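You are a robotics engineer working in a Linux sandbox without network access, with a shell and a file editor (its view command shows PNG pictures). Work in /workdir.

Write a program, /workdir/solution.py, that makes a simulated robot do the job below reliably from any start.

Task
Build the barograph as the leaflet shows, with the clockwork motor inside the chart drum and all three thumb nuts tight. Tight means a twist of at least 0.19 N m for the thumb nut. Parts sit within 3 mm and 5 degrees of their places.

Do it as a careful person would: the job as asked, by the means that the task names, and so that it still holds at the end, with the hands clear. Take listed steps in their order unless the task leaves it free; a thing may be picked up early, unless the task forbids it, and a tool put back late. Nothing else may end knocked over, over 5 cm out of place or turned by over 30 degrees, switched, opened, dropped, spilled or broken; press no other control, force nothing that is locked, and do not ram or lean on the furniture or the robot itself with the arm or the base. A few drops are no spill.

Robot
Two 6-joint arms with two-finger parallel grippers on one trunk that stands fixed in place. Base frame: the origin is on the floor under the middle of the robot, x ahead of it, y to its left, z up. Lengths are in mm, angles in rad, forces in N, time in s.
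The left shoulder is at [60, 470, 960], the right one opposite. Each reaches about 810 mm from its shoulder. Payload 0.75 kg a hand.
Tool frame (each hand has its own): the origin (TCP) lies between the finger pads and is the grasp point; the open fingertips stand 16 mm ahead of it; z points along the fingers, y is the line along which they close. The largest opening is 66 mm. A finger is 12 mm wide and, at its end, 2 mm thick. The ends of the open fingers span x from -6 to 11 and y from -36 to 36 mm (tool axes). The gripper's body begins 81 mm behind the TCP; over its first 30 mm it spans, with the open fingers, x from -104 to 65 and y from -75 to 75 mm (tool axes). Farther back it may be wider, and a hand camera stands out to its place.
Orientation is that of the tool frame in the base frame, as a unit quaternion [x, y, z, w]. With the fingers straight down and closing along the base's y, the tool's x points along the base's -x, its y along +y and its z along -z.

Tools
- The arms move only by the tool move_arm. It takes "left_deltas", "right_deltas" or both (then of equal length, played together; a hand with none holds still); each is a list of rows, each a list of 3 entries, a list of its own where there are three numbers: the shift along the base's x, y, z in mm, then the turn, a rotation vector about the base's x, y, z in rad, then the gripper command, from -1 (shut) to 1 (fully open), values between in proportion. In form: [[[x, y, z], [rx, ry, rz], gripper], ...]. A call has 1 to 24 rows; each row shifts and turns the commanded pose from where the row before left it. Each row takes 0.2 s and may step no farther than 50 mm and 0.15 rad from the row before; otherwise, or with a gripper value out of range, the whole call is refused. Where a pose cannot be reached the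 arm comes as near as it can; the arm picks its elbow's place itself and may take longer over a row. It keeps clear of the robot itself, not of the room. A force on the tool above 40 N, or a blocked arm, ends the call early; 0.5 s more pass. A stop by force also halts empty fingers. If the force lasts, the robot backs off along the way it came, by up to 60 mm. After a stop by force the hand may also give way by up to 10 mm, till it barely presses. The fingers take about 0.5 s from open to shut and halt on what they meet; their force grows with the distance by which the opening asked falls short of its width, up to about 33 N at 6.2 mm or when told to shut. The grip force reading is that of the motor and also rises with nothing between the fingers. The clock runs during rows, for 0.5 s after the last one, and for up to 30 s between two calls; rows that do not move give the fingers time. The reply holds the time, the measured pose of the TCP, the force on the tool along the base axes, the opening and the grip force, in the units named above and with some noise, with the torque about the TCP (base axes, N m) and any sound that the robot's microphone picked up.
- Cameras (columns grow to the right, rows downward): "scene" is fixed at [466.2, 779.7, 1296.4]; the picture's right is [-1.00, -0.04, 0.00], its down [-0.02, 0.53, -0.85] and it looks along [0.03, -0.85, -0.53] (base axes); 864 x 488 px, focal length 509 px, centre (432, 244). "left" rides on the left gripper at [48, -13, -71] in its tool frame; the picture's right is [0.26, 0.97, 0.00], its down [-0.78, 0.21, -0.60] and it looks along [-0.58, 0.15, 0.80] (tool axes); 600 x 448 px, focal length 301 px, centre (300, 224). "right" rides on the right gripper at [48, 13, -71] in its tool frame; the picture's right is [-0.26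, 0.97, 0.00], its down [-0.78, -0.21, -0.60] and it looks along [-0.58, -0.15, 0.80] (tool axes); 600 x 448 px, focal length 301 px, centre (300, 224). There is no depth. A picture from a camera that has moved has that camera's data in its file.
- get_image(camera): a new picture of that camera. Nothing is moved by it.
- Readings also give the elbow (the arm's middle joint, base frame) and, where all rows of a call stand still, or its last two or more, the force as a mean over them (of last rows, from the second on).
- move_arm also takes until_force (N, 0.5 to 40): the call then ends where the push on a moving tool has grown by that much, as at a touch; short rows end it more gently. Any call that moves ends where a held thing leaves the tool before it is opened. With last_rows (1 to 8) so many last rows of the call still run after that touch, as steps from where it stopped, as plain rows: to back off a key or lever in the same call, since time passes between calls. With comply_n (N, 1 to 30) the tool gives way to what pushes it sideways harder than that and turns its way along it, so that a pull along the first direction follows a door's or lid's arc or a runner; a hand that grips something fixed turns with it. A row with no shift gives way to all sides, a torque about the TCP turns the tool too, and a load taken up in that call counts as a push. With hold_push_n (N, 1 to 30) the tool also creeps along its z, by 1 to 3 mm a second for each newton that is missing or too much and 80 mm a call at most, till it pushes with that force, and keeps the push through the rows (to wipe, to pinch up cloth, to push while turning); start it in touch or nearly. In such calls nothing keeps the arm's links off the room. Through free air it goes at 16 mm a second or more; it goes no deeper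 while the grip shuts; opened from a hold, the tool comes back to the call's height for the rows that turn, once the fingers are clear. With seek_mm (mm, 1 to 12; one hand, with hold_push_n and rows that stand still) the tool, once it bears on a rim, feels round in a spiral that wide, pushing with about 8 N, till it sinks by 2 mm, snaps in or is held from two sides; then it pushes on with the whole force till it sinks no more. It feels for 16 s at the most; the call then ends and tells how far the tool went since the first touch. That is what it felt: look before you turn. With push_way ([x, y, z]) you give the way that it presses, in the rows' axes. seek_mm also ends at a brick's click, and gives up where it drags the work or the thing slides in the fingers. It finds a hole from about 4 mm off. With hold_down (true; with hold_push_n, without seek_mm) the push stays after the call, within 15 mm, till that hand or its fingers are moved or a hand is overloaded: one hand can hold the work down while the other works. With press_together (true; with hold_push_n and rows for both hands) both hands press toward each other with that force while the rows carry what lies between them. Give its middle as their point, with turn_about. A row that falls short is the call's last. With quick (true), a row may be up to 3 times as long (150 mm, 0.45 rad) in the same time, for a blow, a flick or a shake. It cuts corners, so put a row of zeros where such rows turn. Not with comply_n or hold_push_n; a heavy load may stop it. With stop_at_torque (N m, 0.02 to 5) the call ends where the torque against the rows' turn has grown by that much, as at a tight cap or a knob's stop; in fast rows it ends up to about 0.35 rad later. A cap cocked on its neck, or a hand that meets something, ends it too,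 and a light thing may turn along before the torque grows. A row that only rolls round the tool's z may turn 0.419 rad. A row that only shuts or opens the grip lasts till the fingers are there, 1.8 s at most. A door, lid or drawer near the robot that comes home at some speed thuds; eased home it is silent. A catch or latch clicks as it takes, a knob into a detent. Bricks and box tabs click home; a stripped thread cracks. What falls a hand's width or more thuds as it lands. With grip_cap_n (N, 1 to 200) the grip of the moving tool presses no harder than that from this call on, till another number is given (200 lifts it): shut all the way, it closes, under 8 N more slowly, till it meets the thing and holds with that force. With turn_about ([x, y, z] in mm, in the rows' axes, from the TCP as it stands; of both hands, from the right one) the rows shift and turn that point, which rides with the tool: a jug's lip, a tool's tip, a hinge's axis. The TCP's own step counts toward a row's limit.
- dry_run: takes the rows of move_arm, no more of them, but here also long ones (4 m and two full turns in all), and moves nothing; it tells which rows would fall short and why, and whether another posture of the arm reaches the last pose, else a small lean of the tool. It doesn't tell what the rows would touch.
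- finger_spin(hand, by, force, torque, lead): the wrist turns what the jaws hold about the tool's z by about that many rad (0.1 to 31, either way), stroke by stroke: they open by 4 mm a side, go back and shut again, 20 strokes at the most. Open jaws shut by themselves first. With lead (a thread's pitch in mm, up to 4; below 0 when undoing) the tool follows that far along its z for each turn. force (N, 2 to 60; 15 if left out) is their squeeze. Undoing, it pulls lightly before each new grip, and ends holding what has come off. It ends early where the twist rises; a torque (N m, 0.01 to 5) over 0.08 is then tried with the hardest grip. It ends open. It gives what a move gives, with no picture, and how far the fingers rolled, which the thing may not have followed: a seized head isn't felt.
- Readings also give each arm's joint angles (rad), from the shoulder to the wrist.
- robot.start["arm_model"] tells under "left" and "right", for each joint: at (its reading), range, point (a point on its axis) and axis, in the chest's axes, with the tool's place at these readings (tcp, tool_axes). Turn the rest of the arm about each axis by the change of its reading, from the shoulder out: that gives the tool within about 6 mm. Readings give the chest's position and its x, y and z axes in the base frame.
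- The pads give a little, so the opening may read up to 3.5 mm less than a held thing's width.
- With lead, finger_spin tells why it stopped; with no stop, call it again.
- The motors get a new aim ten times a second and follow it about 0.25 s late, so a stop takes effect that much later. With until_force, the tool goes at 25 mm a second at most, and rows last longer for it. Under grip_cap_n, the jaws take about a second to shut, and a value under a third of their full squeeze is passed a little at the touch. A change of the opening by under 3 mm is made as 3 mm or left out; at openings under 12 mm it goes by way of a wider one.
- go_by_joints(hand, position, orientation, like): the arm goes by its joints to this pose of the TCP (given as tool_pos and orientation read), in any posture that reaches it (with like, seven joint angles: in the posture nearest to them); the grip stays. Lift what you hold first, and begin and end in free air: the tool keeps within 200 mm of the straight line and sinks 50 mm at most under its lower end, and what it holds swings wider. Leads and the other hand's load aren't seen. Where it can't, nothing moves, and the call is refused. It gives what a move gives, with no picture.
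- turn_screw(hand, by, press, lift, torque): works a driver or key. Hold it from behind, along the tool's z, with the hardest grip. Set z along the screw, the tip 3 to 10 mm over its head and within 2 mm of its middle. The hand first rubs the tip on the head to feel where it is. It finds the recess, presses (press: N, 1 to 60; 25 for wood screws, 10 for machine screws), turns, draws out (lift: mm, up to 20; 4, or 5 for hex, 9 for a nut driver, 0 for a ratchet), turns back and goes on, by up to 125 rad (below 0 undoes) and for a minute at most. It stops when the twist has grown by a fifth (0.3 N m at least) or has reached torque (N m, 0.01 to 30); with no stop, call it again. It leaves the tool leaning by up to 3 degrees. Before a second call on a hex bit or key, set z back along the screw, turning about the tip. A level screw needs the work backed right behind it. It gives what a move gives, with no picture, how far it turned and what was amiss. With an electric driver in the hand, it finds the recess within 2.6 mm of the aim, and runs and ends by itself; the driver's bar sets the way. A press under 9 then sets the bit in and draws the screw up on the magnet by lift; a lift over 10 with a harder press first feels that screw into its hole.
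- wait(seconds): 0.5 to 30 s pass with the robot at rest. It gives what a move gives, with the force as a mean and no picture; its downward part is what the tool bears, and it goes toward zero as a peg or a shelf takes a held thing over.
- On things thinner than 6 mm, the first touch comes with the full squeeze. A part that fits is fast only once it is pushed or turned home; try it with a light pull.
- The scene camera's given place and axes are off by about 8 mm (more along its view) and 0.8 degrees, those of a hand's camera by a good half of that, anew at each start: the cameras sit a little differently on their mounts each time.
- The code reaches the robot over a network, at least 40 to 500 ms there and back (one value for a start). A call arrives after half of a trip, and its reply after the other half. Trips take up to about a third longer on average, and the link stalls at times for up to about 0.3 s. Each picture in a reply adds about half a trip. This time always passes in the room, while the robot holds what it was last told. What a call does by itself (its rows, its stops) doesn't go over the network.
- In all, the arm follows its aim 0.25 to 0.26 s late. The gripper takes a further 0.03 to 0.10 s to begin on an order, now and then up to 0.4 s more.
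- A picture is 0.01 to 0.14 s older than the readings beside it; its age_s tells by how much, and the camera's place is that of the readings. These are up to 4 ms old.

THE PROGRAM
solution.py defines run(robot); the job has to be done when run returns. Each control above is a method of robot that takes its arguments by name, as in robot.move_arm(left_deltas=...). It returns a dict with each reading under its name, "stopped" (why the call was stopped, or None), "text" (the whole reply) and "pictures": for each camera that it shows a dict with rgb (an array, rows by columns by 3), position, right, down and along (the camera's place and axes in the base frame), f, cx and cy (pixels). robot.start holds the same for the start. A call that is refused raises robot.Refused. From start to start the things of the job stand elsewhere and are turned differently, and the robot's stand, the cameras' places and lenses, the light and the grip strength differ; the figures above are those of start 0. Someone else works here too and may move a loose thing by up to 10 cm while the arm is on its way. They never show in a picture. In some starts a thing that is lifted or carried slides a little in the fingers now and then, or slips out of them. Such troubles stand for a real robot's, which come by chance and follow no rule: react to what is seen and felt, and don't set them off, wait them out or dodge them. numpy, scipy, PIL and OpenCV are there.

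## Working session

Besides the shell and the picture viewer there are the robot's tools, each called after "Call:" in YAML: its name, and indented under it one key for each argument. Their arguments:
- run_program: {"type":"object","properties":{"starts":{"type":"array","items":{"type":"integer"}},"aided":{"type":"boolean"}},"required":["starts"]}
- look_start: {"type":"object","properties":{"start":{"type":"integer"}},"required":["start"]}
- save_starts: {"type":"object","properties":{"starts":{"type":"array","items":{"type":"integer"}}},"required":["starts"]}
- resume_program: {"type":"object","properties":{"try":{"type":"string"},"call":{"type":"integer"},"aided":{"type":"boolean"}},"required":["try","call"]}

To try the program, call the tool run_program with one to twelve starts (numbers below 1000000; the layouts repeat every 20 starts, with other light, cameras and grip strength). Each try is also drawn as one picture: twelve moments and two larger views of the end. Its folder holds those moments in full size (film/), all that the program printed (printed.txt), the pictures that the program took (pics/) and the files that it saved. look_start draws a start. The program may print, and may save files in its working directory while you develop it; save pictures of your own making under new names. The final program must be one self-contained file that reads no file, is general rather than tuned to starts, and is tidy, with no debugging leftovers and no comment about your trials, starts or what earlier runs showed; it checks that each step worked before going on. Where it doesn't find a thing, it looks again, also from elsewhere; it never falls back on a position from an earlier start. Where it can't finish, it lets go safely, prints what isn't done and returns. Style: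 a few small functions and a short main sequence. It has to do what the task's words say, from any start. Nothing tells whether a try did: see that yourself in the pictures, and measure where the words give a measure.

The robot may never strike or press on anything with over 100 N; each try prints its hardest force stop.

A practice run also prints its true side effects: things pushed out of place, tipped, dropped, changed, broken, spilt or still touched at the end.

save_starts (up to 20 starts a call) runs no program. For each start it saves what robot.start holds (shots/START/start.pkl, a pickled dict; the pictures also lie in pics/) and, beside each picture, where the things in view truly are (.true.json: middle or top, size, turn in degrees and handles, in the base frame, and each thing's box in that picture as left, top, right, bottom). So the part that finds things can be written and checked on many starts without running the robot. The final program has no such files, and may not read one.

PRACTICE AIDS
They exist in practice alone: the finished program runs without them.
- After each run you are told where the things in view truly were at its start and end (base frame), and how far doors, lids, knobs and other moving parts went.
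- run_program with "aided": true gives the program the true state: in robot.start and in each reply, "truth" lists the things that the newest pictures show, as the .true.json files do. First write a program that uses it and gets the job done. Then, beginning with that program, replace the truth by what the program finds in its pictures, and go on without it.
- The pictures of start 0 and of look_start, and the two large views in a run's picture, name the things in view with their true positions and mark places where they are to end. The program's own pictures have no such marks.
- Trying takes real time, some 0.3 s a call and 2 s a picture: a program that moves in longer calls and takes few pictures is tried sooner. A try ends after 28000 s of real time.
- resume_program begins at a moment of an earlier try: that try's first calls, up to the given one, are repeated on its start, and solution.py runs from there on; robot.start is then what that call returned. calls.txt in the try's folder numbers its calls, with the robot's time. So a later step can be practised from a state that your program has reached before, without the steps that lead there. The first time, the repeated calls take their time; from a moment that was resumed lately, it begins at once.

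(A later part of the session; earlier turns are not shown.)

Call:
run_program:
  starts: [0]
  aided: true

```text
start 0: the program ran to its end; ended at 23 s after 22 calls; force stops 0; side effects: none; picture: runs/003_start0/film.png
truly, at the start (base frame, mm): aneroid capsule middle [478.0, 215.0, 754.0], turned -89.0 degrees; aneroid capsule middle [477.0, 285.0, 754.0], turned -89.0 degrees; aneroid capsule middle [553.0, 216.0, 754.0], turned -89.0 degrees; aneroid capsule middle [552.0, 286.0, 754.0], turned -89.0 degrees; aneroid capsule middle [552.0, 356.0, 754.0], turned -89.0 degrees; brass pillar middle [672.0, -322.0, 794.0], turned -93.0 degrees; brass pillar middle [669.0, -382.0, 794.0], turned -93.0 degrees; cross beam middle [529.0, -379.0, 760.0], turned -93.0 degrees; clockwork motor middle [658.0, 217.0, 772.0], turned -89.0 degrees; chart drum middle [657.0, 327.0, 796.0], turned -89.0 degrees; pen arm middle [595.0, -398.0, 770.0], turned -93.0 degrees; ink bottle middle [460.0, -445.0, 771.0], turned -93.0 degrees; thumb nut middle [468.0, -310.0, 755.0], turned -93.0 degrees; thumb nut middle [464.0, -370.0, 755.0], turned -93.0 degrees; thumb nut middle [477.0, 358.0, 755.0], turned -89.0 degrees; barograph plinth middle [592.0, -50.0, 812.0], turned -90.0 degrees
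truly, at the end (base frame, mm): aneroid capsule middle [478.0, 215.0, 754.0], turned -89.0 degrees; aneroid capsule middle [477.0, 285.0, 754.0], turned -89.0 degrees; aneroid capsule middle [553.0, 216.0, 754.0], turned -89.0 degrees; aneroid capsule middle [552.0, 286.0, 754.0], turned -89.0 degrees; aneroid capsule middle [552.0, 356.0, 754.0], turned -89.0 degrees; brass pillar middle [672.0, -322.0, 794.0], turned -93.0 degrees; brass pillar middle [669.0, -382.0, 794.0], turned -93.0 degrees; cross beam middle [529.0, -379.0, 760.0], turned -93.0 degrees; clockwork motor middle [658.0, 217.0, 772.0], turned -89.0 degrees; chart drum middle [657.0, 327.0, 796.0], turned -89.0 degrees; pen arm middle [595.0, -398.0, 770.0], turned -93.0 degrees; ink bottle middle [460.0, -445.0, 771.0], turned -93.0 degrees; thumb nut middle [468.0, -310.0, 755.0], turned -93.0 degrees; thumb nut middle [464.0, -370.0, 755.0], turned -93.0 degrees; thumb nut middle [477.0, 358.0, 755.0], turned -89.0 degrees; barograph drum board middle [572.0, 281.0, 752.0], turned -89.0 degrees
position: [-0.0, -0.0, 960.1]
chest axes: [[1.0, 0.0, 0.0], [0.0, 1.0, 0.0], [0.0, 0.0, 1.0]]
dict_keys(['stopped', 'text', 't', 'left_tool_pos', 'left_orientation', 'left_wrist_force', 'left_moment', 'left_grip_width', 'left_finger_force', 'left_joint angles', 'left_elbow', 'right_tool_pos', 'right_orientation', 'right_wrist_force', 'right_moment', 'right_grip_width', 'right_finger_force', 'right_joint angles', 'right_elbow', "right joints allow a turn about the tool's z of", 'chest position', 'chest axes', 'truth', 'pictures']) dict_keys([])
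right cmd [ 620. -100. 1000.] err [-12.9  -2.4   0.1] rot [0.2 0.6 1.1] F [-8.4 -6.  -2.3] w 65.9 None q [0.642, 0.972, 0.0, 0.279, -0.173, 1.407, 0.349] t 3.6
right cmd [ 720. -170.  990.] err [-103.9   59.7    8.8] rot [-1.   5.1  0.8] F [-3.  -2.2  1.7] w 65.9 None q [0.623, 1.009, 0.0, 0.215, -0.166, 1.424, 0.33] t 4.5
right cmd [ 700. -170.  900.] err [-106.4   55.6  -14.4] rot [-2.4  7.   0.7] F [17.1 13.  -1.2] w 65.9 None q [0.642, 0.82, 0.0, 0.946, -0.216, 0.935, 0.454] t 6.0
right cmd [690. -60. 960.] err [-102.3   30.2   -6.4] rot [-1.7  6.2 -0.6] F [-3.  -3.2  1.6] w 65.9 None q [0.759, 1.093, 0.0, 0.227, -0.229, 1.283, 0.424] t 7.7
right cmd [690. -60. 910.] err [-106.5   27.3  -33.4] rot [-3.4  8.2 -0.4] F [19.  18.5 -0.8] w 65.9 None q [0.759, 1.023, 0.0, 0.607, -0.253, 1.023, 0.49] t 9.1
taken
right cmd [ 450. -250. 1050.] err [-100.1   32.7   -7.3] rot [-2.1  6.2 -0.6] F [6.6 7.6 3. ] w 65.9 None q [0.787, -0.103, 0.0, 1.782, -0.148, 1.175, 0.485] t 11.8
left cmd [ 450.  150. 1050.] err [-4.1  1.2 -1.6] rot [-0.5  0.8 -0.1] F [-7.5  6.5 -3.5] w 65.9 None q [0.75, 0.218, 0.0, 1.386, -0.168, 1.145, 0.443] t 13.4
left cmd [720. 110. 990.] err [-93.5  12.   17.7] rot [ 0.7  3.7 -2.3] F [-6.1  4.4 -1.2] w 65.9 None q [0.595, 0.977, 0.0, 0.253, -0.148, 1.386, 0.281] t 15.2
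left cmd [720. 110. 900.] err [-96.3  13.4  -5.3] rot [ 1.9  5.7 -2.4] F [ 18.2 -11.5  -0.3] w 65.9 None q [0.593, 0.888, 0.0, 0.796, -0.171, 0.977, 0.349] t 16.7
left cmd [690.   0. 990.] err [-88.1  32.3   0.4] rot [ 1.7  5.3 -1.3] F [-4.3  5.7 -0.2] w 65.9 None q [0.745, 1.038, 0.0, 0.25, -0.244, 1.21, 0.384] t 18.3
left cmd [690.   0. 920.] err [-91.4  34.7 -27.4] rot [ 3.5  7.2 -1.2] F [ 17.9 -17.1   0.2] w 65.9 None q [0.745, 0.972, 0.0, 0.691, -0.298, 0.892, 0.489] t 19.6
left cmd [ 450.  250. 1050.] err [-86.7  28.4   4.2] rot [ 1.4  5.3 -1.2] F [ 7.7 -4.7  2.8] w 65.9 None q [0.6, -0.215, 0.0, 1.864, -0.073, 1.161, 0.25] t 22.4
```

```bash
cd /workdir; ls -R runs/003_start0 | head -60; head -40 runs/003_start0/printed.txt | cut -c1-600; cat runs/003_start0/calls.txt | cut -c1-200
```

```text
runs/003_start0:
calls.txt
film
film.png
log.pkl
pics
printed.txt
solution.py

runs/003_start0/film:
00_0s.png
01_0s.png
02_6s.png
03_6s.png
04_12s.png
05_12s.png
06_17s.png
07_17s.png
08_22s.png
09_22s.png
10_23s.png
11_23s.png

runs/003_start0/pics:
000_left.json
000_left.png
000_right.json
000_right.png
000_scene.json
000_scene.png
003_right.json
003_right.png
005_right.json
005_right.png
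008_right.json
008_right.png
010_right.json
010_right.png
012_right.json
012_right.png
017_left.json
017_left.png
019_left.json
019_left.png
022_left.json
022_left.png
024_left.json
024_left.png
right cmd [ 450. -150. 1050.] err [ -0.7   3.2 -12.9] rot [-0.5  1.6  0. ] F [9.8 9.  3. ] w 65.9 None q [0.754, 0.251, 0.0, 1.368, -0.171, 1.148, 0.445] t 1.7
t: 1.7
left_tool_pos: [318.5, 155.2, 1029.3]
left_orientation: [0.001, 1.0, 0.005, -0.004]
left_wrist_force: [-1.3, 0.5, -1.2]
left_moment: [-0.06, -0.09, 0.0]
left_grip_width: 65.9
left_finger_force: 0.1
left_joint angles: [0.883, 0.175, 0.0, 1.45, 0.0, 1.531, 0.881]
left_elbow: [129.7, 384.0, 1245.0]
right_tool_pos: [449.3, -146.8, 1037.1]
right_orientation: [-0.17, 0.964, 0.036, 0.199]
right_wrist_force: [9.8, 9.0, 3.0]
right_moment: [-0.07, 0.21, -0.05]
right_grip_width: 65.9
right_finger_force: 0.0
right_joint angles: [0.754, 0.251, 0.0, 1.368, -0.171, 1.148, 0.445]
right_elbow: [157.1, -379.1, 1236.0]
right joints allow a turn about the tool's z of: [2.618, -3.491]
chest position: [-0.0, -0.0, 960.1]
chest axes: [[1.0, 0.0, 0.0], [0.0, 1.0, 0.0], [0.0, 0.0, 1.0]]
dict_keys(['stopped', 'text', 't', 'left_tool_pos', 'left_orientation', 'left_wrist_force', 'left_moment', 'left_grip_width', 'left_finger_force', 'left_joint angles', 'left_elbow', 'right_tool_pos', 'right_orientation', 'right_wrist_force', 'right_moment', 'right_grip_width', 'right_finger_force', 'right_joint angles', 'right_elbow', "right joints allow a turn about the tool's z of", 'chest position', 'chest axes', 'truth', 'pictures']) dict_keys([])
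right cmd [ 620. -100. 1000.] err [-12.9  -2.4   0.1] rot [0.2 0.6 1.1] F [-8.4 -6.  -2.3] w 65.9 None q [0.642, 0.972, 0.0, 0.279, -0.173, 1.407, 0.349] t 3.6
right cmd [ 720. -170.  990.] err [-103.9   59.7    8.8] rot [-1.   5.1  0.8] F [-3.  -2.2  1.7] w 65.9 None q [0.623, 1.009, 0.0, 0.215, -0.166, 1.424, 0.33] t 4.5
right cmd [ 700. -170.  900.] err [-106.4   55.6  -14.4] rot [-2.4  7.   0.7] F [17.1 13.  -1.2] w 65.9 None q [0.642, 0.82, 0.0, 0.946, -0.216, 0.935, 0.454] t 6.0
right cmd [690. -60. 960.] err [-102.3   30.2   -6.4] rot [-1.7  6.2 -0.6] F [-3.  -3.2  1.6] w 65.9 None q [0.759, 1.093, 0.0, 0.227, -0.229, 1.283, 0.424] t 7.7
right cmd [690. -60. 910.] err [-106.5   27.3  -33.4] rot [-3.4  8.2 -0.4] F [19.  18.5 -0.8] w 65.9 None q [0.759, 1.023, 0.0, 0.607, -0.253, 1.023, 0.49] t 9.1
taken
right cmd [ 450. -250. 1050.] err [-100.1   32.7   -7.3] rot [-2.1  6.2 -0.6] F [6.6 7.6 3. ] w 65.9 None q [0.787, -0.103, 0.0, 1.782, -0.148, 1.175, 0.485] t 11.8
left cmd [ 450.  150. 1050.] err [-4.1  1.2 -1.6] rot [-0.5  0.8 -0.1] F [-7.5  6.5 -3.5] w 65.9 None q [0.75, 0.218, 0.0, 1.386, -0.168, 1.145, 0.443] t 13.4
left cmd [720. 110. 990.] err [-93.5  12.   17.7] rot [ 0.7  3.7 -2.3] F [-6.1  4.4 -1.2] w 65.9 None q [0.595, 0.977, 0.0, 0.253, -0.148, 1.386, 0.281] t 15.2
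left cmd [720. 110. 900.] err [-96.3  13.4  -5.3] rot [ 1.9  5.7 -2.4] F [ 18.2 -11.5  -0.3] w 65.9 None q [0.593, 0.888, 0.0, 0.796, -0.171, 0.977, 0.349] t 16.7
left cmd [690.   0. 990.] err [-88.1  32.3   0.4] rot [ 1.7  5.3 -1.3] F [-4.3  5.7 -0.2] w 65.9 None q [0.745, 1.038, 0.0, 0.25, -0.244, 1.21, 0.384] t 18.3
left cmd [690.   0. 920.] err [-91.4  34.7 -27.4] rot [ 3.5  7.2 -1.2] F [ 17.9 -17.1   0.2] w 65.9 None q [0.745, 0.972, 0.0, 0.691, -0.298, 0.892, 0.489] t 19.6
left cmd [ 450.  250. 1050.] err [-86.7  28.4   4.2] rot [ 1.4  5.3 -1.2] F [ 7.7 -4.7  2.8] w 65.9 None q [0.6, -0.215, 0.0, 1.864, -0.073, 1.161, 0.25] t 22.4
1 1.7 s move_arm
2 3.6 s move_arm
3 3.7 s get_image
4 4.5 s move_arm
5 4.7 s get_image
6 6.0 s move_arm
7 6.1 s get_image
8 7.7 s move_arm
9 7.8 s get_image
10 9.1 s move_arm
11 9.2 s get_image
12 11.8 s move_arm
13 13.4 s move_arm
14 15.2 s move_arm
15 15.3 s get_image
16 16.7 s move_arm
17 16.8 s get_image
18 18.3 s move_arm
19 18.4 s get_image
20 19.6 s move_arm
21 19.7 s get_image
22 22.4 s move_arm
```

View /workdir/runs/003_start0/film.png

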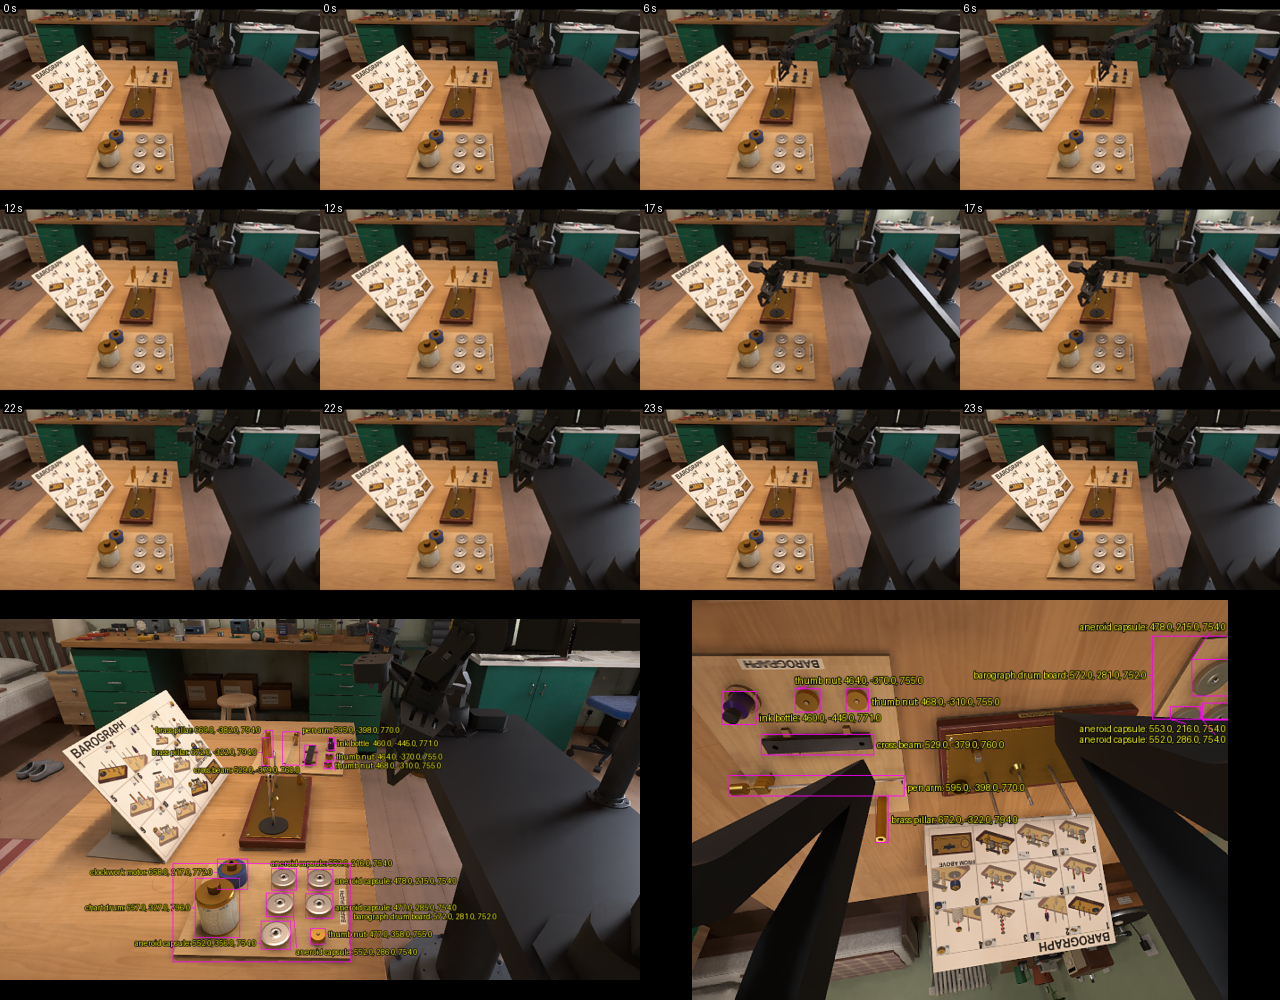

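```bash
cd /workdir; cat > dev/mont.py <<'E'
import sys,cv2,numpy as np
# usage: mont.py out cols scale rot files...
out,cols,sc,rot=sys.argv[1],int(sys.argv[2]),float(sys.argv[3]),int(sys.argv[4])
ims=[]
for f in sys.argv[5:]:
    im=cv2.imread(f)
    if rot: im=im[::-1,::-1].copy()
    im=cv2.resize(im,None,fx=sc,fy=sc,interpolation=cv2.INTER_CUBIC if sc>1 else cv2.INTER_AREA)
    cv2.putText(im,f.split('/')[-1][:-4],(4,14),0,0.5,(0,255,255),1)
    ims.append(im)
h=max(i.shape[0] for i in ims); w=max(i.shape[1] for i in ims)
ims=[np.pad(i,((0,h-i.shape[0]),(0,w-i.shape[1]),(0,0))) for i in ims]
while len(ims)%cols: ims.append(ims[0]*0)
cv2.imwrite(out,np.vstack([np.hstack(ims[i:i+cols]) for i in range(0,len(ims),cols)]))
E
python3 dev/mont.py /tmp/m.png 3 1 1 runs/003_start0/pics/00[3-9]*.png runs/003_start0/pics/0[12]*.png
```

```text
(no output)
```

View /tmp/m.png

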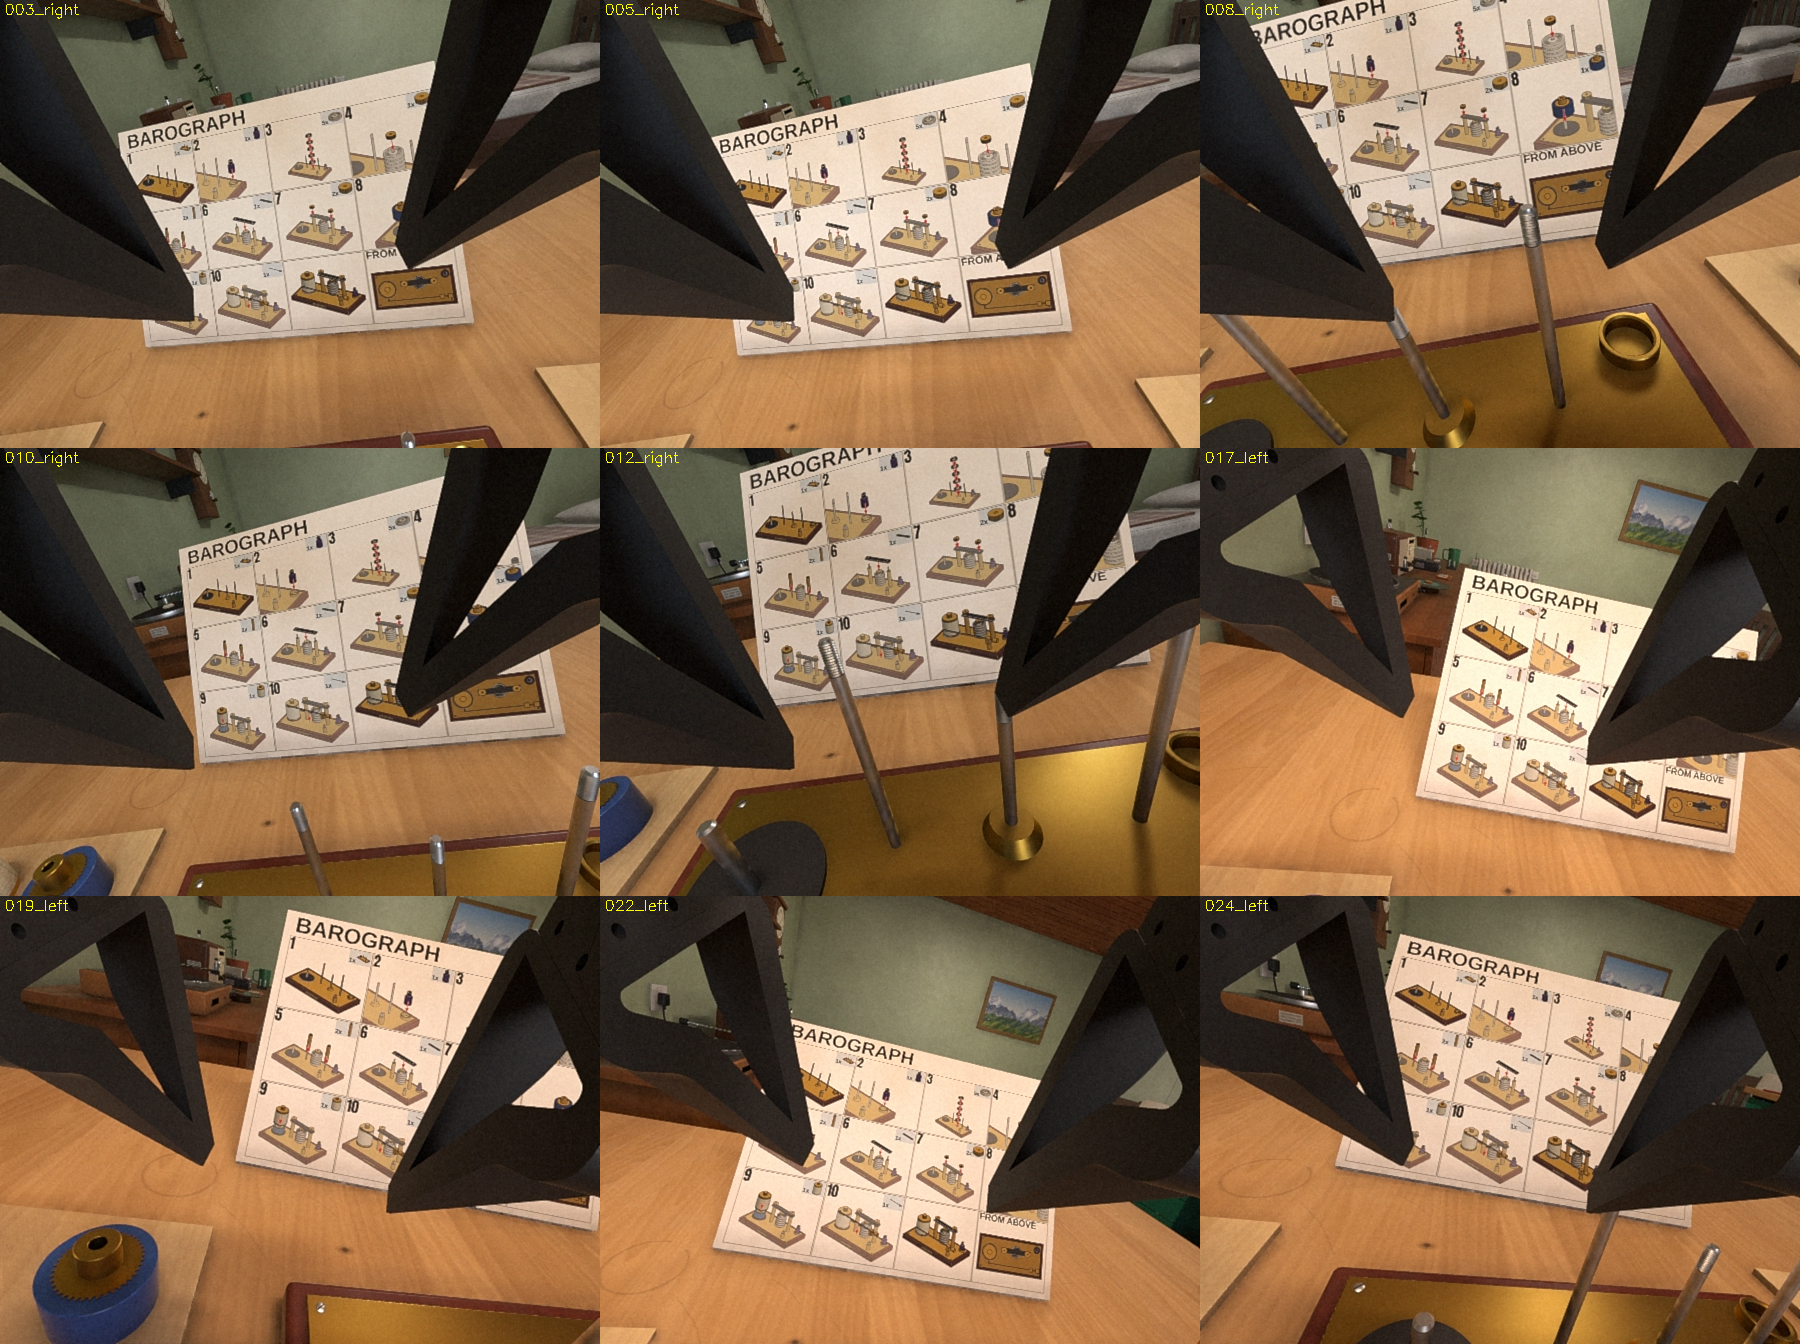

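```bash
cd /workdir; cat > dev/kin.py <<'E'
import numpy as np, cv2, pickle
from scipy.spatial.transform import Rotation as Rot

def unit(v):
    v = np.asarray(v, float); return v / np.linalg.norm(v)
def rv(v): return Rot.from_rotvec(v).as_matrix()
def logR(R): return Rot.from_matrix(R).as_rotvec()
def Rz(a): return rv([0,0,a])
def Ry(a): return rv([0,a,0])

def tool_R(az, tilt, roll=0.0):
    az, tilt, roll = np.radians([az, tilt, roll])
    return Rz(az) @ Ry(np.pi - tilt) @ Rz(roll)

L1, L2, L3, BEND = 305.9, 300.0, 199.7, 0.1974
def shoulder(side): return np.array([60, 470 if side == 'left' else -470, 960.])
def fk(side, q, full=False):
    s = -1 if side == 'left' else 1
    R0 = Rz(s * q[0]); e = shoulder(side) + R0 @ Ry(q[1] + BEND) @ [0, 0, L1]
    R2 = R0 @ Ry(q[1] + q[2]); w = e + R2[:, 2] * L2
    R3 = R2 @ Rz(s * q[3]); R4 = R3 @ Ry(q[4]); R = R4 @ Rz(s * q[5])
    p = w + R[:, 2] * L3
    if full:
        ax = np.array([[0, 0, s], R0[:, 1], R0[:, 1], s * R2[:, 2], R3[:, 1], s * R[:, 2]], float)
        pts = np.array([shoulder(side), shoulder(side), e, w, w, w])
        return p, R, np.vstack([np.cross(ax, p - pts).T, ax.T])
    return p, R
def ik(side, p, R):
    s = -1 if side == 'left' else 1
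    w = np.asarray(p) - R[:, 2] * L3 - shoulder(side); d = np.linalg.norm(w)
    c = (d * d - L1 * L1 - L2 * L2) / (2 * L1 * L2)
    b = np.arccos(np.clip(c, -1, 1)); az = np.arctan2(w[1], w[0])
    up = np.arctan2(np.hypot(w[0], w[1]), w[2]) - np.arctan2(L2 * np.sin(b), L1 + L2 * np.cos(b))
    M = (Rz(az) @ Ry(up + b)).T @ R
    return np.array([s * az, up - BEND, b + BEND, s * np.arctan2(M[1, 2], M[0, 2]), np.arccos(M[2, 2]), s * np.arctan2(M[2, 1], -M[2, 0])]), d
def q6(rep, side): return np.delete(np.array(rep[side + '_joint angles']), 2)
def pose(rep, side): return np.array(rep[side + '_tool_pos'], float), Rot.from_quat(rep[side + '_orientation']).as_matrix()
E
cat > /tmp/c.py <<'E'
import sys; sys.path.insert(0,'dev')
from kin import *
np.set_printoptions(precision=3,suppress=True,linewidth=160)
log=pickle.load(open('runs/003_start0/log.pkl','rb'))
print(log[0].keys(), log[0]['pictures']['right'].keys())
for i in range(3):
  r=pickle.load(open(f'shots/{i}/start.pkl','rb'))
  for side in ['left','right']:
    p,R=pose(r,side); q=q6(r,side); p2,R2=fk(side,np.delete(r['arm_model'][side]['at'],2))
    print(side,p2-p,np.degrees(logR(R2@R.T)),ik(side,p,R)[0]-q, p2-[0,0,960]-r['arm_model'][side]['tcp'])
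    c=r['pictures'][side]; print('  cam',R.T@(c['position']-p),R.T@c['right'],R.T@c['down'],R.T@c['along'])
print(log[0]['truth'][:1] if isinstance(log[0]['truth'],list) else log[0]['truth'])
E
python3 /tmp/c.py
```

```text
dict_keys(['stopped', 'text', 'taken', 'truth', 'pictures']) dict_keys(['position', 'right', 'down', 'along', 'f', 'cx', 'cy', 'age_s', 'rgb'])
left [-0.024 -0.4   -0.147] [-0.032  0.068  0.005] [ 0.001 -0.002  0.002 -0.001  0.     0.001] [ 0.176 -0.4   -0.047]
  cam [ 48.644 -12.343 -71.066] [0.256 0.967 0.002] [-0.776  0.207 -0.596] [-0.577  0.151  0.803]
right [ 0.46   0.334 -0.213] [-0.037 -0.021  0.087] [-0.    -0.002  0.002  0.001 -0.001  0.002] [ 0.16   0.334 -0.113]
  cam [ 48.164  12.254 -70.369] [-0.256  0.967  0.002] [-0.775 -0.204 -0.598] [-0.578 -0.154  0.802]
left [ 0.194 -0.17  -0.188] [ 0.048  0.016 -0.061] [ 0.001 -0.001  0.    -0.    -0.001  0.001] [ 0.194 -0.37  -0.088]
  cam [ 48.327 -12.131 -71.011] [ 0.255  0.967 -0.001] [-0.775  0.204 -0.598] [-0.578  0.153  0.802]
right [ 0.133  0.363 -0.015] [-0.004  0.025  0.052] [ 0.001 -0.003  0.002  0.    -0.001  0.001] [ 0.133  0.363 -0.115]
  cam [ 48.266  12.109 -70.693] [-0.256  0.967 -0.   ] [-0.775 -0.206 -0.597] [-0.577 -0.153  0.802]
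left [ 0.204 -0.097 -0.036] [-0.015  0.103  0.023] [ 0.    -0.002  0.003 -0.    -0.002  0.   ] [ 0.204 -0.297 -0.036]
  cam [ 48.446 -11.984 -71.138] [ 0.257  0.966 -0.001] [-0.776  0.206 -0.596] [-0.576  0.154  0.803]
right [ 0.188  0.344 -0.128] [-0.012  0.011  0.089] [ 0.    -0.002  0.002 -0.001 -0.     0.001] [ 0.088  0.344 -0.128]
  cam [ 48.366  12.051 -70.665] [-0.256  0.967 -0.001] [-0.775 -0.206 -0.597] [-0.577 -0.152  0.802]
[{'name': 'aneroid capsule', 'centre': [478.0, 215.0, 754.0], 'size': [52.0, 52.0, 12.0], 'yaw': -89.0, 'tilt': 0, 'foot_top_z': [748.0, 760.0]}]
```

```bash
cd /workdir; cat > dev/arm0.py <<'E'
np.set_printoptions(precision=2,suppress=True,linewidth=200)
LOG=[]
class Arm:
    def __init__(s, robot, side):
        s.r, s.side = robot, side
        s.take(robot.start); s.p, s.R = s.mp.copy(), s.mR.copy(); s.g = 1.0
    def take(s, rep):
        s.rep = rep
        s.mp, s.mR = pose(rep, s.side)
        s.F = np.array(rep[s.side + '_wrist_force']); s.w = rep[s.side + '_grip_width']; s.q=q6(rep,s.side)
    def go(s, p, R=None, g=None, step=40, rstep=0.12, still=0, quiet=False, **kw):
        R = s.R if R is None else R
        if g is not None: s.g = g
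        q, dd = ik(s.side, p, R)
        if dd > 603: print('UNREACHABLE', p, dd); return None
        d = np.array(p, float) - s.p; w = logR(R @ s.R.T)
        n = int(max(1, np.ceil(np.linalg.norm(d) / step), np.ceil(np.linalg.norm(w) / rstep)))
        rows = [[list(d / n), list(w / n), s.g]] * n + [[[0,0,0],[0,0,0],s.g]]*still
        while rows:
            rep = s.r.move_arm(**{s.side + '_deltas': rows[:24]}, **kw); rows = rows[24:]
        s.p, s.R = np.array(p, float), R
        s.take(rep)
        LOG.append(dict(kind='move',side=s.side,p=s.p.copy(),R=s.R.copy(),rep={k:v for k,v in rep.items() if k!='pictures'}))
        if not quiet: print(s.side, 'cmd', s.p, 'd %.0f'%dd, 'err', s.mp - s.p, 'dq', 1000*(ik(s.side,s.mp,s.mR)[0]-q).round(3), 'F', s.F, 'w', s.w, rep['stopped'], 't', rep['t'])
        return rep
    def snap(s, cam=None, tag=''):
        cam = cam or s.side
        rep = s.r.get_image(camera=cam); pic = rep['pictures'][cam]
        LOG.append(dict(kind='pic',cam=cam,tag=tag,pic=pic,truth=rep.get('truth'),side=s.side,rep={k:v for k,v in s.rep.items() if k!='pictures'}))
        return pic
def dump(): pickle.dump(LOG, open('log.pkl','wb'))
E
cat dev/kin.py dev/arm0.py > solution.py; cat >> solution.py <<'E'
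def run(robot):
    R = Arm(robot, 'right'); L = Arm(robot, 'left')
    L.go([330,300,1030], tool_R(-20, 10))
    R.go([450,-250,1000], tool_R(20, 30))
    for p, az, t in [([760,-200,960],15,62),([760,-200,900],15,62),([750,-220,830],15,55),([740,-130,930],20,62),([745,-130,850],20,62),([745,-130,960],20,62)]:
        R.go(p, tool_R(az, t)); R.snap(tag='leaf')
    R.go([500,-300,980], tool_R(10, 30))
    for p, az, t in [([560,-330,880],10,10),([480,-330,800],10,0),([440,-430,850],0,0),([520,-400,830],0,0),([560,-470,830],0,0),([560,-470,800],-10,35),([570,-300,810],10,35),([640,-350,900],10,20),([480,-200,860],30,0),([500,-150,850],30,20),([450,-100,950],10,0)]:
        R.go(p, tool_R(az, t)); R.snap(tag='parts')
    R.go([400,-300,1000], tool_R(10, 10))
    L.go([450,150,1000], tool_R(-20, 25))
    for p, az, t in [([750,130,960],-15,62),([750,130,900],-15,62),([745,130,840],-15,62),([715,50,950],-25,65),([725,50,860],-25,65),([715,50,950],-25,65),([450,150,950],-20,10),([450,230,800],-10,0),([450,330,800],-10,0),([570,230,860],-10,10),([600,330,900],-10,10),([590,280,800],-10,35),([480,100,860],-30,0),([450,0,950],-20,10)]:
        L.go(p, tool_R(az, t)); L.snap(tag='l')
    # look at each other
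    L.go([400,120,950], tool_R(-90, 54)); R.go([400,-80,950], tool_R(0, 0)); L.snap(tag='grip')
    R.go([400,-80,950], tool_R(90, 0)); L.snap(tag='grip')
    R.go([400,-80,950], tool_R(45, 0)); L.snap(tag='grip')
    R.go([400,-80,950], tool_R(0, 0),g=-1,still=3); L.snap(tag='grip'); R.snap(tag='shut')
    R.go([400,-80,950], tool_R(90, 0)); L.snap(tag='grip')
    R.go([400,-80,950], tool_R(90, 0),g=0,still=3); L.snap(tag='grip'); R.snap(tag='half')
    dump()
E
```

```text
(no output)
```

Call:
run_program:
  starts: [0]
  aided: true

```text
start 0: the program ran to its end; ended at 73 s after 77 calls; force stops 0; side effects: none; picture: runs/004_start0/film.png
truly, at the start (base frame, mm): aneroid capsule middle [478.0, 215.0, 754.0], turned -89.0 degrees; aneroid capsule middle [477.0, 285.0, 754.0], turned -89.0 degrees; aneroid capsule middle [553.0, 216.0, 754.0], turned -89.0 degrees; aneroid capsule middle [552.0, 286.0, 754.0], turned -89.0 degrees; aneroid capsule middle [552.0, 356.0, 754.0], turned -89.0 degrees; brass pillar middle [672.0, -322.0, 794.0], turned -93.0 degrees; brass pillar middle [669.0, -382.0, 794.0], turned -93.0 degrees; cross beam middle [529.0, -379.0, 760.0], turned -93.0 degrees; clockwork motor middle [658.0, 217.0, 772.0], turned -89.0 degrees; chart drum middle [657.0, 327.0, 796.0], turned -89.0 degrees; pen arm middle [595.0, -398.0, 770.0], turned -93.0 degrees; ink bottle middle [460.0, -445.0, 771.0], turned -93.0 degrees; thumb nut middle [468.0, -310.0, 755.0], turned -93.0 degrees; thumb nut middle [464.0, -370.0, 755.0], turned -93.0 degrees; thumb nut middle [477.0, 358.0, 755.0], turned -89.0 degrees; barograph plinth middle [592.0, -50.0, 812.0], turned -90.0 degrees
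truly, at the end (base frame, mm): aneroid capsule middle [478.0, 215.0, 754.0], turned -89.0 degrees; aneroid capsule middle [477.0, 285.0, 754.0], turned -89.0 degrees; aneroid capsule middle [553.0, 216.0, 754.0], turned -89.0 degrees; aneroid capsule middle [552.0, 286.0, 754.0], turned -89.0 degrees; aneroid capsule middle [552.0, 356.0, 754.0], turned -89.0 degrees; brass pillar middle [672.0, -322.0, 794.0], turned -93.0 degrees; brass pillar middle [669.0, -382.0, 794.0], turned -93.0 degrees; cross beam middle [529.0, -379.0, 760.0], turned -93.0 degrees; clockwork motor middle [658.0, 217.0, 772.0], turned -89.0 degrees; chart drum middle [657.0, 327.0, 796.0], turned -89.0 degrees; pen arm middle [595.0, -398.0, 770.0], turned -93.0 degrees; ink bottle middle [460.0, -445.0, 771.0], turned -93.0 degrees; thumb nut middle [468.0, -310.0, 755.0], turned -93.0 degrees; thumb nut middle [464.0, -370.0, 755.0], turned -93.0 degrees; thumb nut middle [477.0, 358.0, 755.0], turned -89.0 degrees; barograph plinth middle [592.0, -50.0, 812.0], turned -90.0 degrees
md [ 400. -300. 1000.] d 420 err [ 0.5  2.3 -4.4] dq [ -2.  20. -12.  14.  12. -12.] F [9.1 5.2 2.4] w 65.9 None t 34.6
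left cmd [ 450.  150. 1000.] d 480 err [-5.8  6.4 -0.4] dq [ -8. -24.  32.  19.  -1. -13.] F [-6.1  7.7 -2.7] w 65.9 None t 36.3
UNREACHABLE [750, 130, 960] 604.5748068619415
left cmd [750. 130. 900.] d 598 err [ -5.9   2.3 -10.2] dq [ -3. -37.  97. -12. -44.  14.] F [-14.8  10.    2.3] w 65.9 None t 38.6
left cmd [745. 130. 840.] d 593 err [-2.4  4.9 -0.8] dq [ -8. -35.  73. -49. -39.  56.] F [ 3.6 -2.2  2.4] w 65.9 None t 39.9
UNREACHABLE [715, 50, 950] 603.8075620069802
UNREACHABLE [725, 50, 860] 607.6277553270078
UNREACHABLE [715, 50, 950] 603.8075620069802
left cmd [450. 150. 950.] d 507 err [  3.4   0.3 -14.5] dq [ -9.  30.  -1.  10. -14.  -8.] F [10.7 -8.9 -0.3] w 65.9 None t 42.8
left cmd [450. 230. 800.] d 460 err [ 1.2 -2.   5.4] dq [ -2. -11.  -1.  12.   1.  -7.] F [ 1.9 -2.   3.7] w 65.9 None t 44.6
left cmd [450. 330. 800.] d 416 err [-4.1  0.  -9. ] dq [ -3.  24.  -4.  18.   8. -13.] F [ 9.6 -4.1 -3.7] w 65.9 None t 46.0
left cmd [570. 230. 860.] d 539 err [-5.1  2.9 -0.2] dq [ -7. -18.  32.  19.  -9. -12.] F [-12.6   6.   -1.1] w 65.9 None t 47.8
left cmd [600. 330. 900.] d 541 err [ -6.6  -0.1 -23.2] dq [-2. 35. 12. 15.  4. -4.] F [-1.5 -0.1 -5.3] w 65.9 None t 49.2
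left cmd [590. 280. 800.] d 451 err [0.6 2.5 5. ] dq [-13. -13.   4.  91.  -3. -89.] F [ 2.7 -0.8  2.5] w 65.9 None t 50.8
left cmd [480. 100. 860.] d 569 err [-1.5  5.9 -0.4] dq [ -9. -27.  53.   7. -29.  -2.] F [-12.1  10.7  -1.5] w 65.9 None t 52.8
UNREACHABLE [450, 0, 950] 610.3119827920254
left cmd [400. 120. 950.] d 403 err [ -0.5  -0.5 -10.6] dq [ -2.  31. -15. -15.  20.  25.] F [ 9.2 -5.7 -2.8] w 65.9 None t 56.3
right cmd [400. -80. 950.] d 551 err [-0.1 -3.1  1.7] dq [ -4. -16.  21.  -0. -11.  -8.] F [-10.3 -11.8  -3.3] w 65.9 None t 58.1
right cmd [400. -80. 950.] d 551 err [-1.1 -1.8  0.6] dq [ -8.   5. -11.  19.  23.  -4.] F [-11.7 -11.6  -4. ] w 65.9 None t 61.6
right cmd [400. -80. 950.] d 551 err [ 0.4  0.4 -0.8] dq [ -6.   6.  -8.  15.   5. -17.] F [4.1 4.4 3.2] w 65.9 None t 63.9
right cmd [400. -80. 950.] d 551 err [ 0.7  0.  -3.4] dq [-3.  5.  2.  6. -5. -6.] F [7.7 7.  3. ] w 0.0 None t 66.7
right cmd [400. -80. 950.] d 551 err [-1.2 -1.2  1.6] dq [ -8.   7. -16.  21.  27.  -6.] F [-5.9 -7.  -1. ] w 0.0 None t 70.5
right cmd [400. -80. 950.] d 551 err [-1.3 -1.1  1.6] dq [ -8.   7. -16.  23.  27. -13.] F [-7.2 -9.4 -1.4] w 33.1 None t 72.2
```

```bash
cd /workdir; ls runs/004_start0/pics/*.png | tail -n +4 > /tmp/l.txt; wc -l /tmp/l.txt; python3 dev/mont.py /tmp/m.png 2 1.5 1 $(sed -n '1p;2p;4p;5p' /tmp/l.txt);  python3 dev/mont.py /tmp/m2.png 3 1 1 $(sed -n '7,17p' /tmp/l.txt); head -22 runs/004_start0/printed.txt | cut -c1-150
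```

```text
39 /tmp/l.txt
left cmd [ 330.  300. 1030.] d 390 err [-0.7 -1.5 -0.7] dq [-2. 10. -9. 11. 14. -6.] F [ 7.5 -4.8  2.9] w 65.9 None t 1.4
right cmd [ 450. -250. 1000.] d 409 err [-0.6  1.4 -8.8] dq [ -4.  22.  -7.  26.  13. -26.] F [9.9 5.9 1.2] w 65.9 None t 3.2
right cmd [ 760. -200.  960.] d 583 err [-6.2 -2.6 -4.7] dq [ -6. -32.  69.  37. -29. -37.] F [-18.3  -7.2  -0.2] w 65.9 None t 5.5
right cmd [ 760. -200.  900.] d 576 err [-2.6 -2.   4.6] dq [ -6. -26.  36.  45. -21. -47.] F [ 0.6 -0.1  3.8] w 65.9 None t 6.9
right cmd [ 750. -220.  830.] d 571 err [-1.3  2.2  6.2] dq [ -1. -17.  19.  47. -17. -50.] F [3.  1.3 2.5] w 65.9 None t 8.1
right cmd [ 740. -130.  930.] d 589 err [ -2.6  -2.6 -27.1] dq [ -7.  22.  24.  49. -12. -48.] F [-7.1 -4.8 -2.7] w 65.9 None t 9.7
right cmd [ 745. -130.  850.] d 590 err [-2.6 -1.4 -6.3] dq [ -5.  -4.  18.  82.  -3. -84.] F [-13.7 -10.    4.7] w 65.9 None t 11.1
right cmd [ 745. -130.  960.] d 597 err [ -2.1  -1.1 -44.6] dq [ -6.  43.  30.  42. -21. -41.] F [-1.8 -0.4 -4.4] w 65.9 None t 12.4
right cmd [ 500. -300.  980.] d 421 err [ 3.8  3.  -7.8] dq [ -3.  26. -11.  19.  -8. -23.] F [ 8.9  4.8 -0.2] w 65.9 None t 14.9
right cmd [ 560. -330.  880.] d 499 err [-4.8  0.3  3.3] dq [ -2. -21.  24.  15.  -6. -13.] F [-11.6  -3.   -1.1] w 65.9 None t 16.3
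right cmd [ 480. -330.  800.] d 444 err [ 2.4 -1.1  8.3] dq [ -9. -18.  -1.  14.   6. -24.] F [1.9 1.  3.1] w 65.9 None t 17.7
right cmd [ 440. -430.  850.] d 392 err [ 0.1  2.6 -5.5] dq [ -0.  19.  -7.  17.   1. -12.] F [ 9.5  0.7 -4.5] w 65.9 None t 19.1
right cmd [ 520. -400.  830.] d 470 err [-3.3 -0.2  3.7] dq [ -7. -18.  19.  21.  -5. -18.] F [-10.8  -1.7   0.4] w 65.9 None t 20.4
right cmd [ 560. -470.  830.] d 505 err [-3.5  1.8  2.6] dq [ -4. -16.  21.  20.  -6.  -9.] F [-12.    0.6   0.6] w 65.9 None t 21.8
right cmd [ 560. -470.  800.] d 388 err [ -5.5  -2.2 -11.7] dq [-10.  19.   5.  77. -12. -79.] F [ 8.9  0.8 -6.6] w 65.9 None t 23.9
right cmd [ 570. -300.  810.] d 425 err [-3.9 -4.9  2.8] dq [-12. -20.  27.  47. -18. -56.] F [-8.4 -4.9  2.8] w 65.9 None t 25.7
right cmd [ 640. -350.  900.] d 539 err [-4.8  0.4  0.5] dq [ -3. -21.  36.  20. -20. -12.] F [-14.1  -2.2  -1.1] w 65.9 None t 27.3
right cmd [ 480. -200.  860.] d 509 err [ -0.4  -0.6 -10.2] dq [ -5.  21.  -1.  11.  -7. -11.] F [ 7.9  5.4 -2. ] w 65.9 None t 29.2
right cmd [ 500. -150.  850.] d 482 err [ -4.3  -4.  -17.1] dq [ -7.  28.   5.  24.   4. -29.] F [11.   6.1 -2.9] w 65.9 None t 30.9
right cmd [ 450. -100.  950.] d 570 err [ 0.5 -3.9 -0.3] dq [ -6. -17.  32.   1. -20. -14.] F [-12.6 -11.9  -3.7] w 65.9 None t 32.6
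right cmd [ 400. -300. 1000.] d 420 err [ 0.5  2.3 -4.4] dq [ -2.  20. -12.  14.  12. -12.] F [9.1 5.2 2.4] w 65.9 None t 34.6
left cmd [ 450.  150. 1000.] d 480 err [-5.8  6.4 -0.4] dq [ -8. -24.  32.  19.  -1. -13.] F [-6.1  7.7 -2.7] w 65.9 None t 36.3
```

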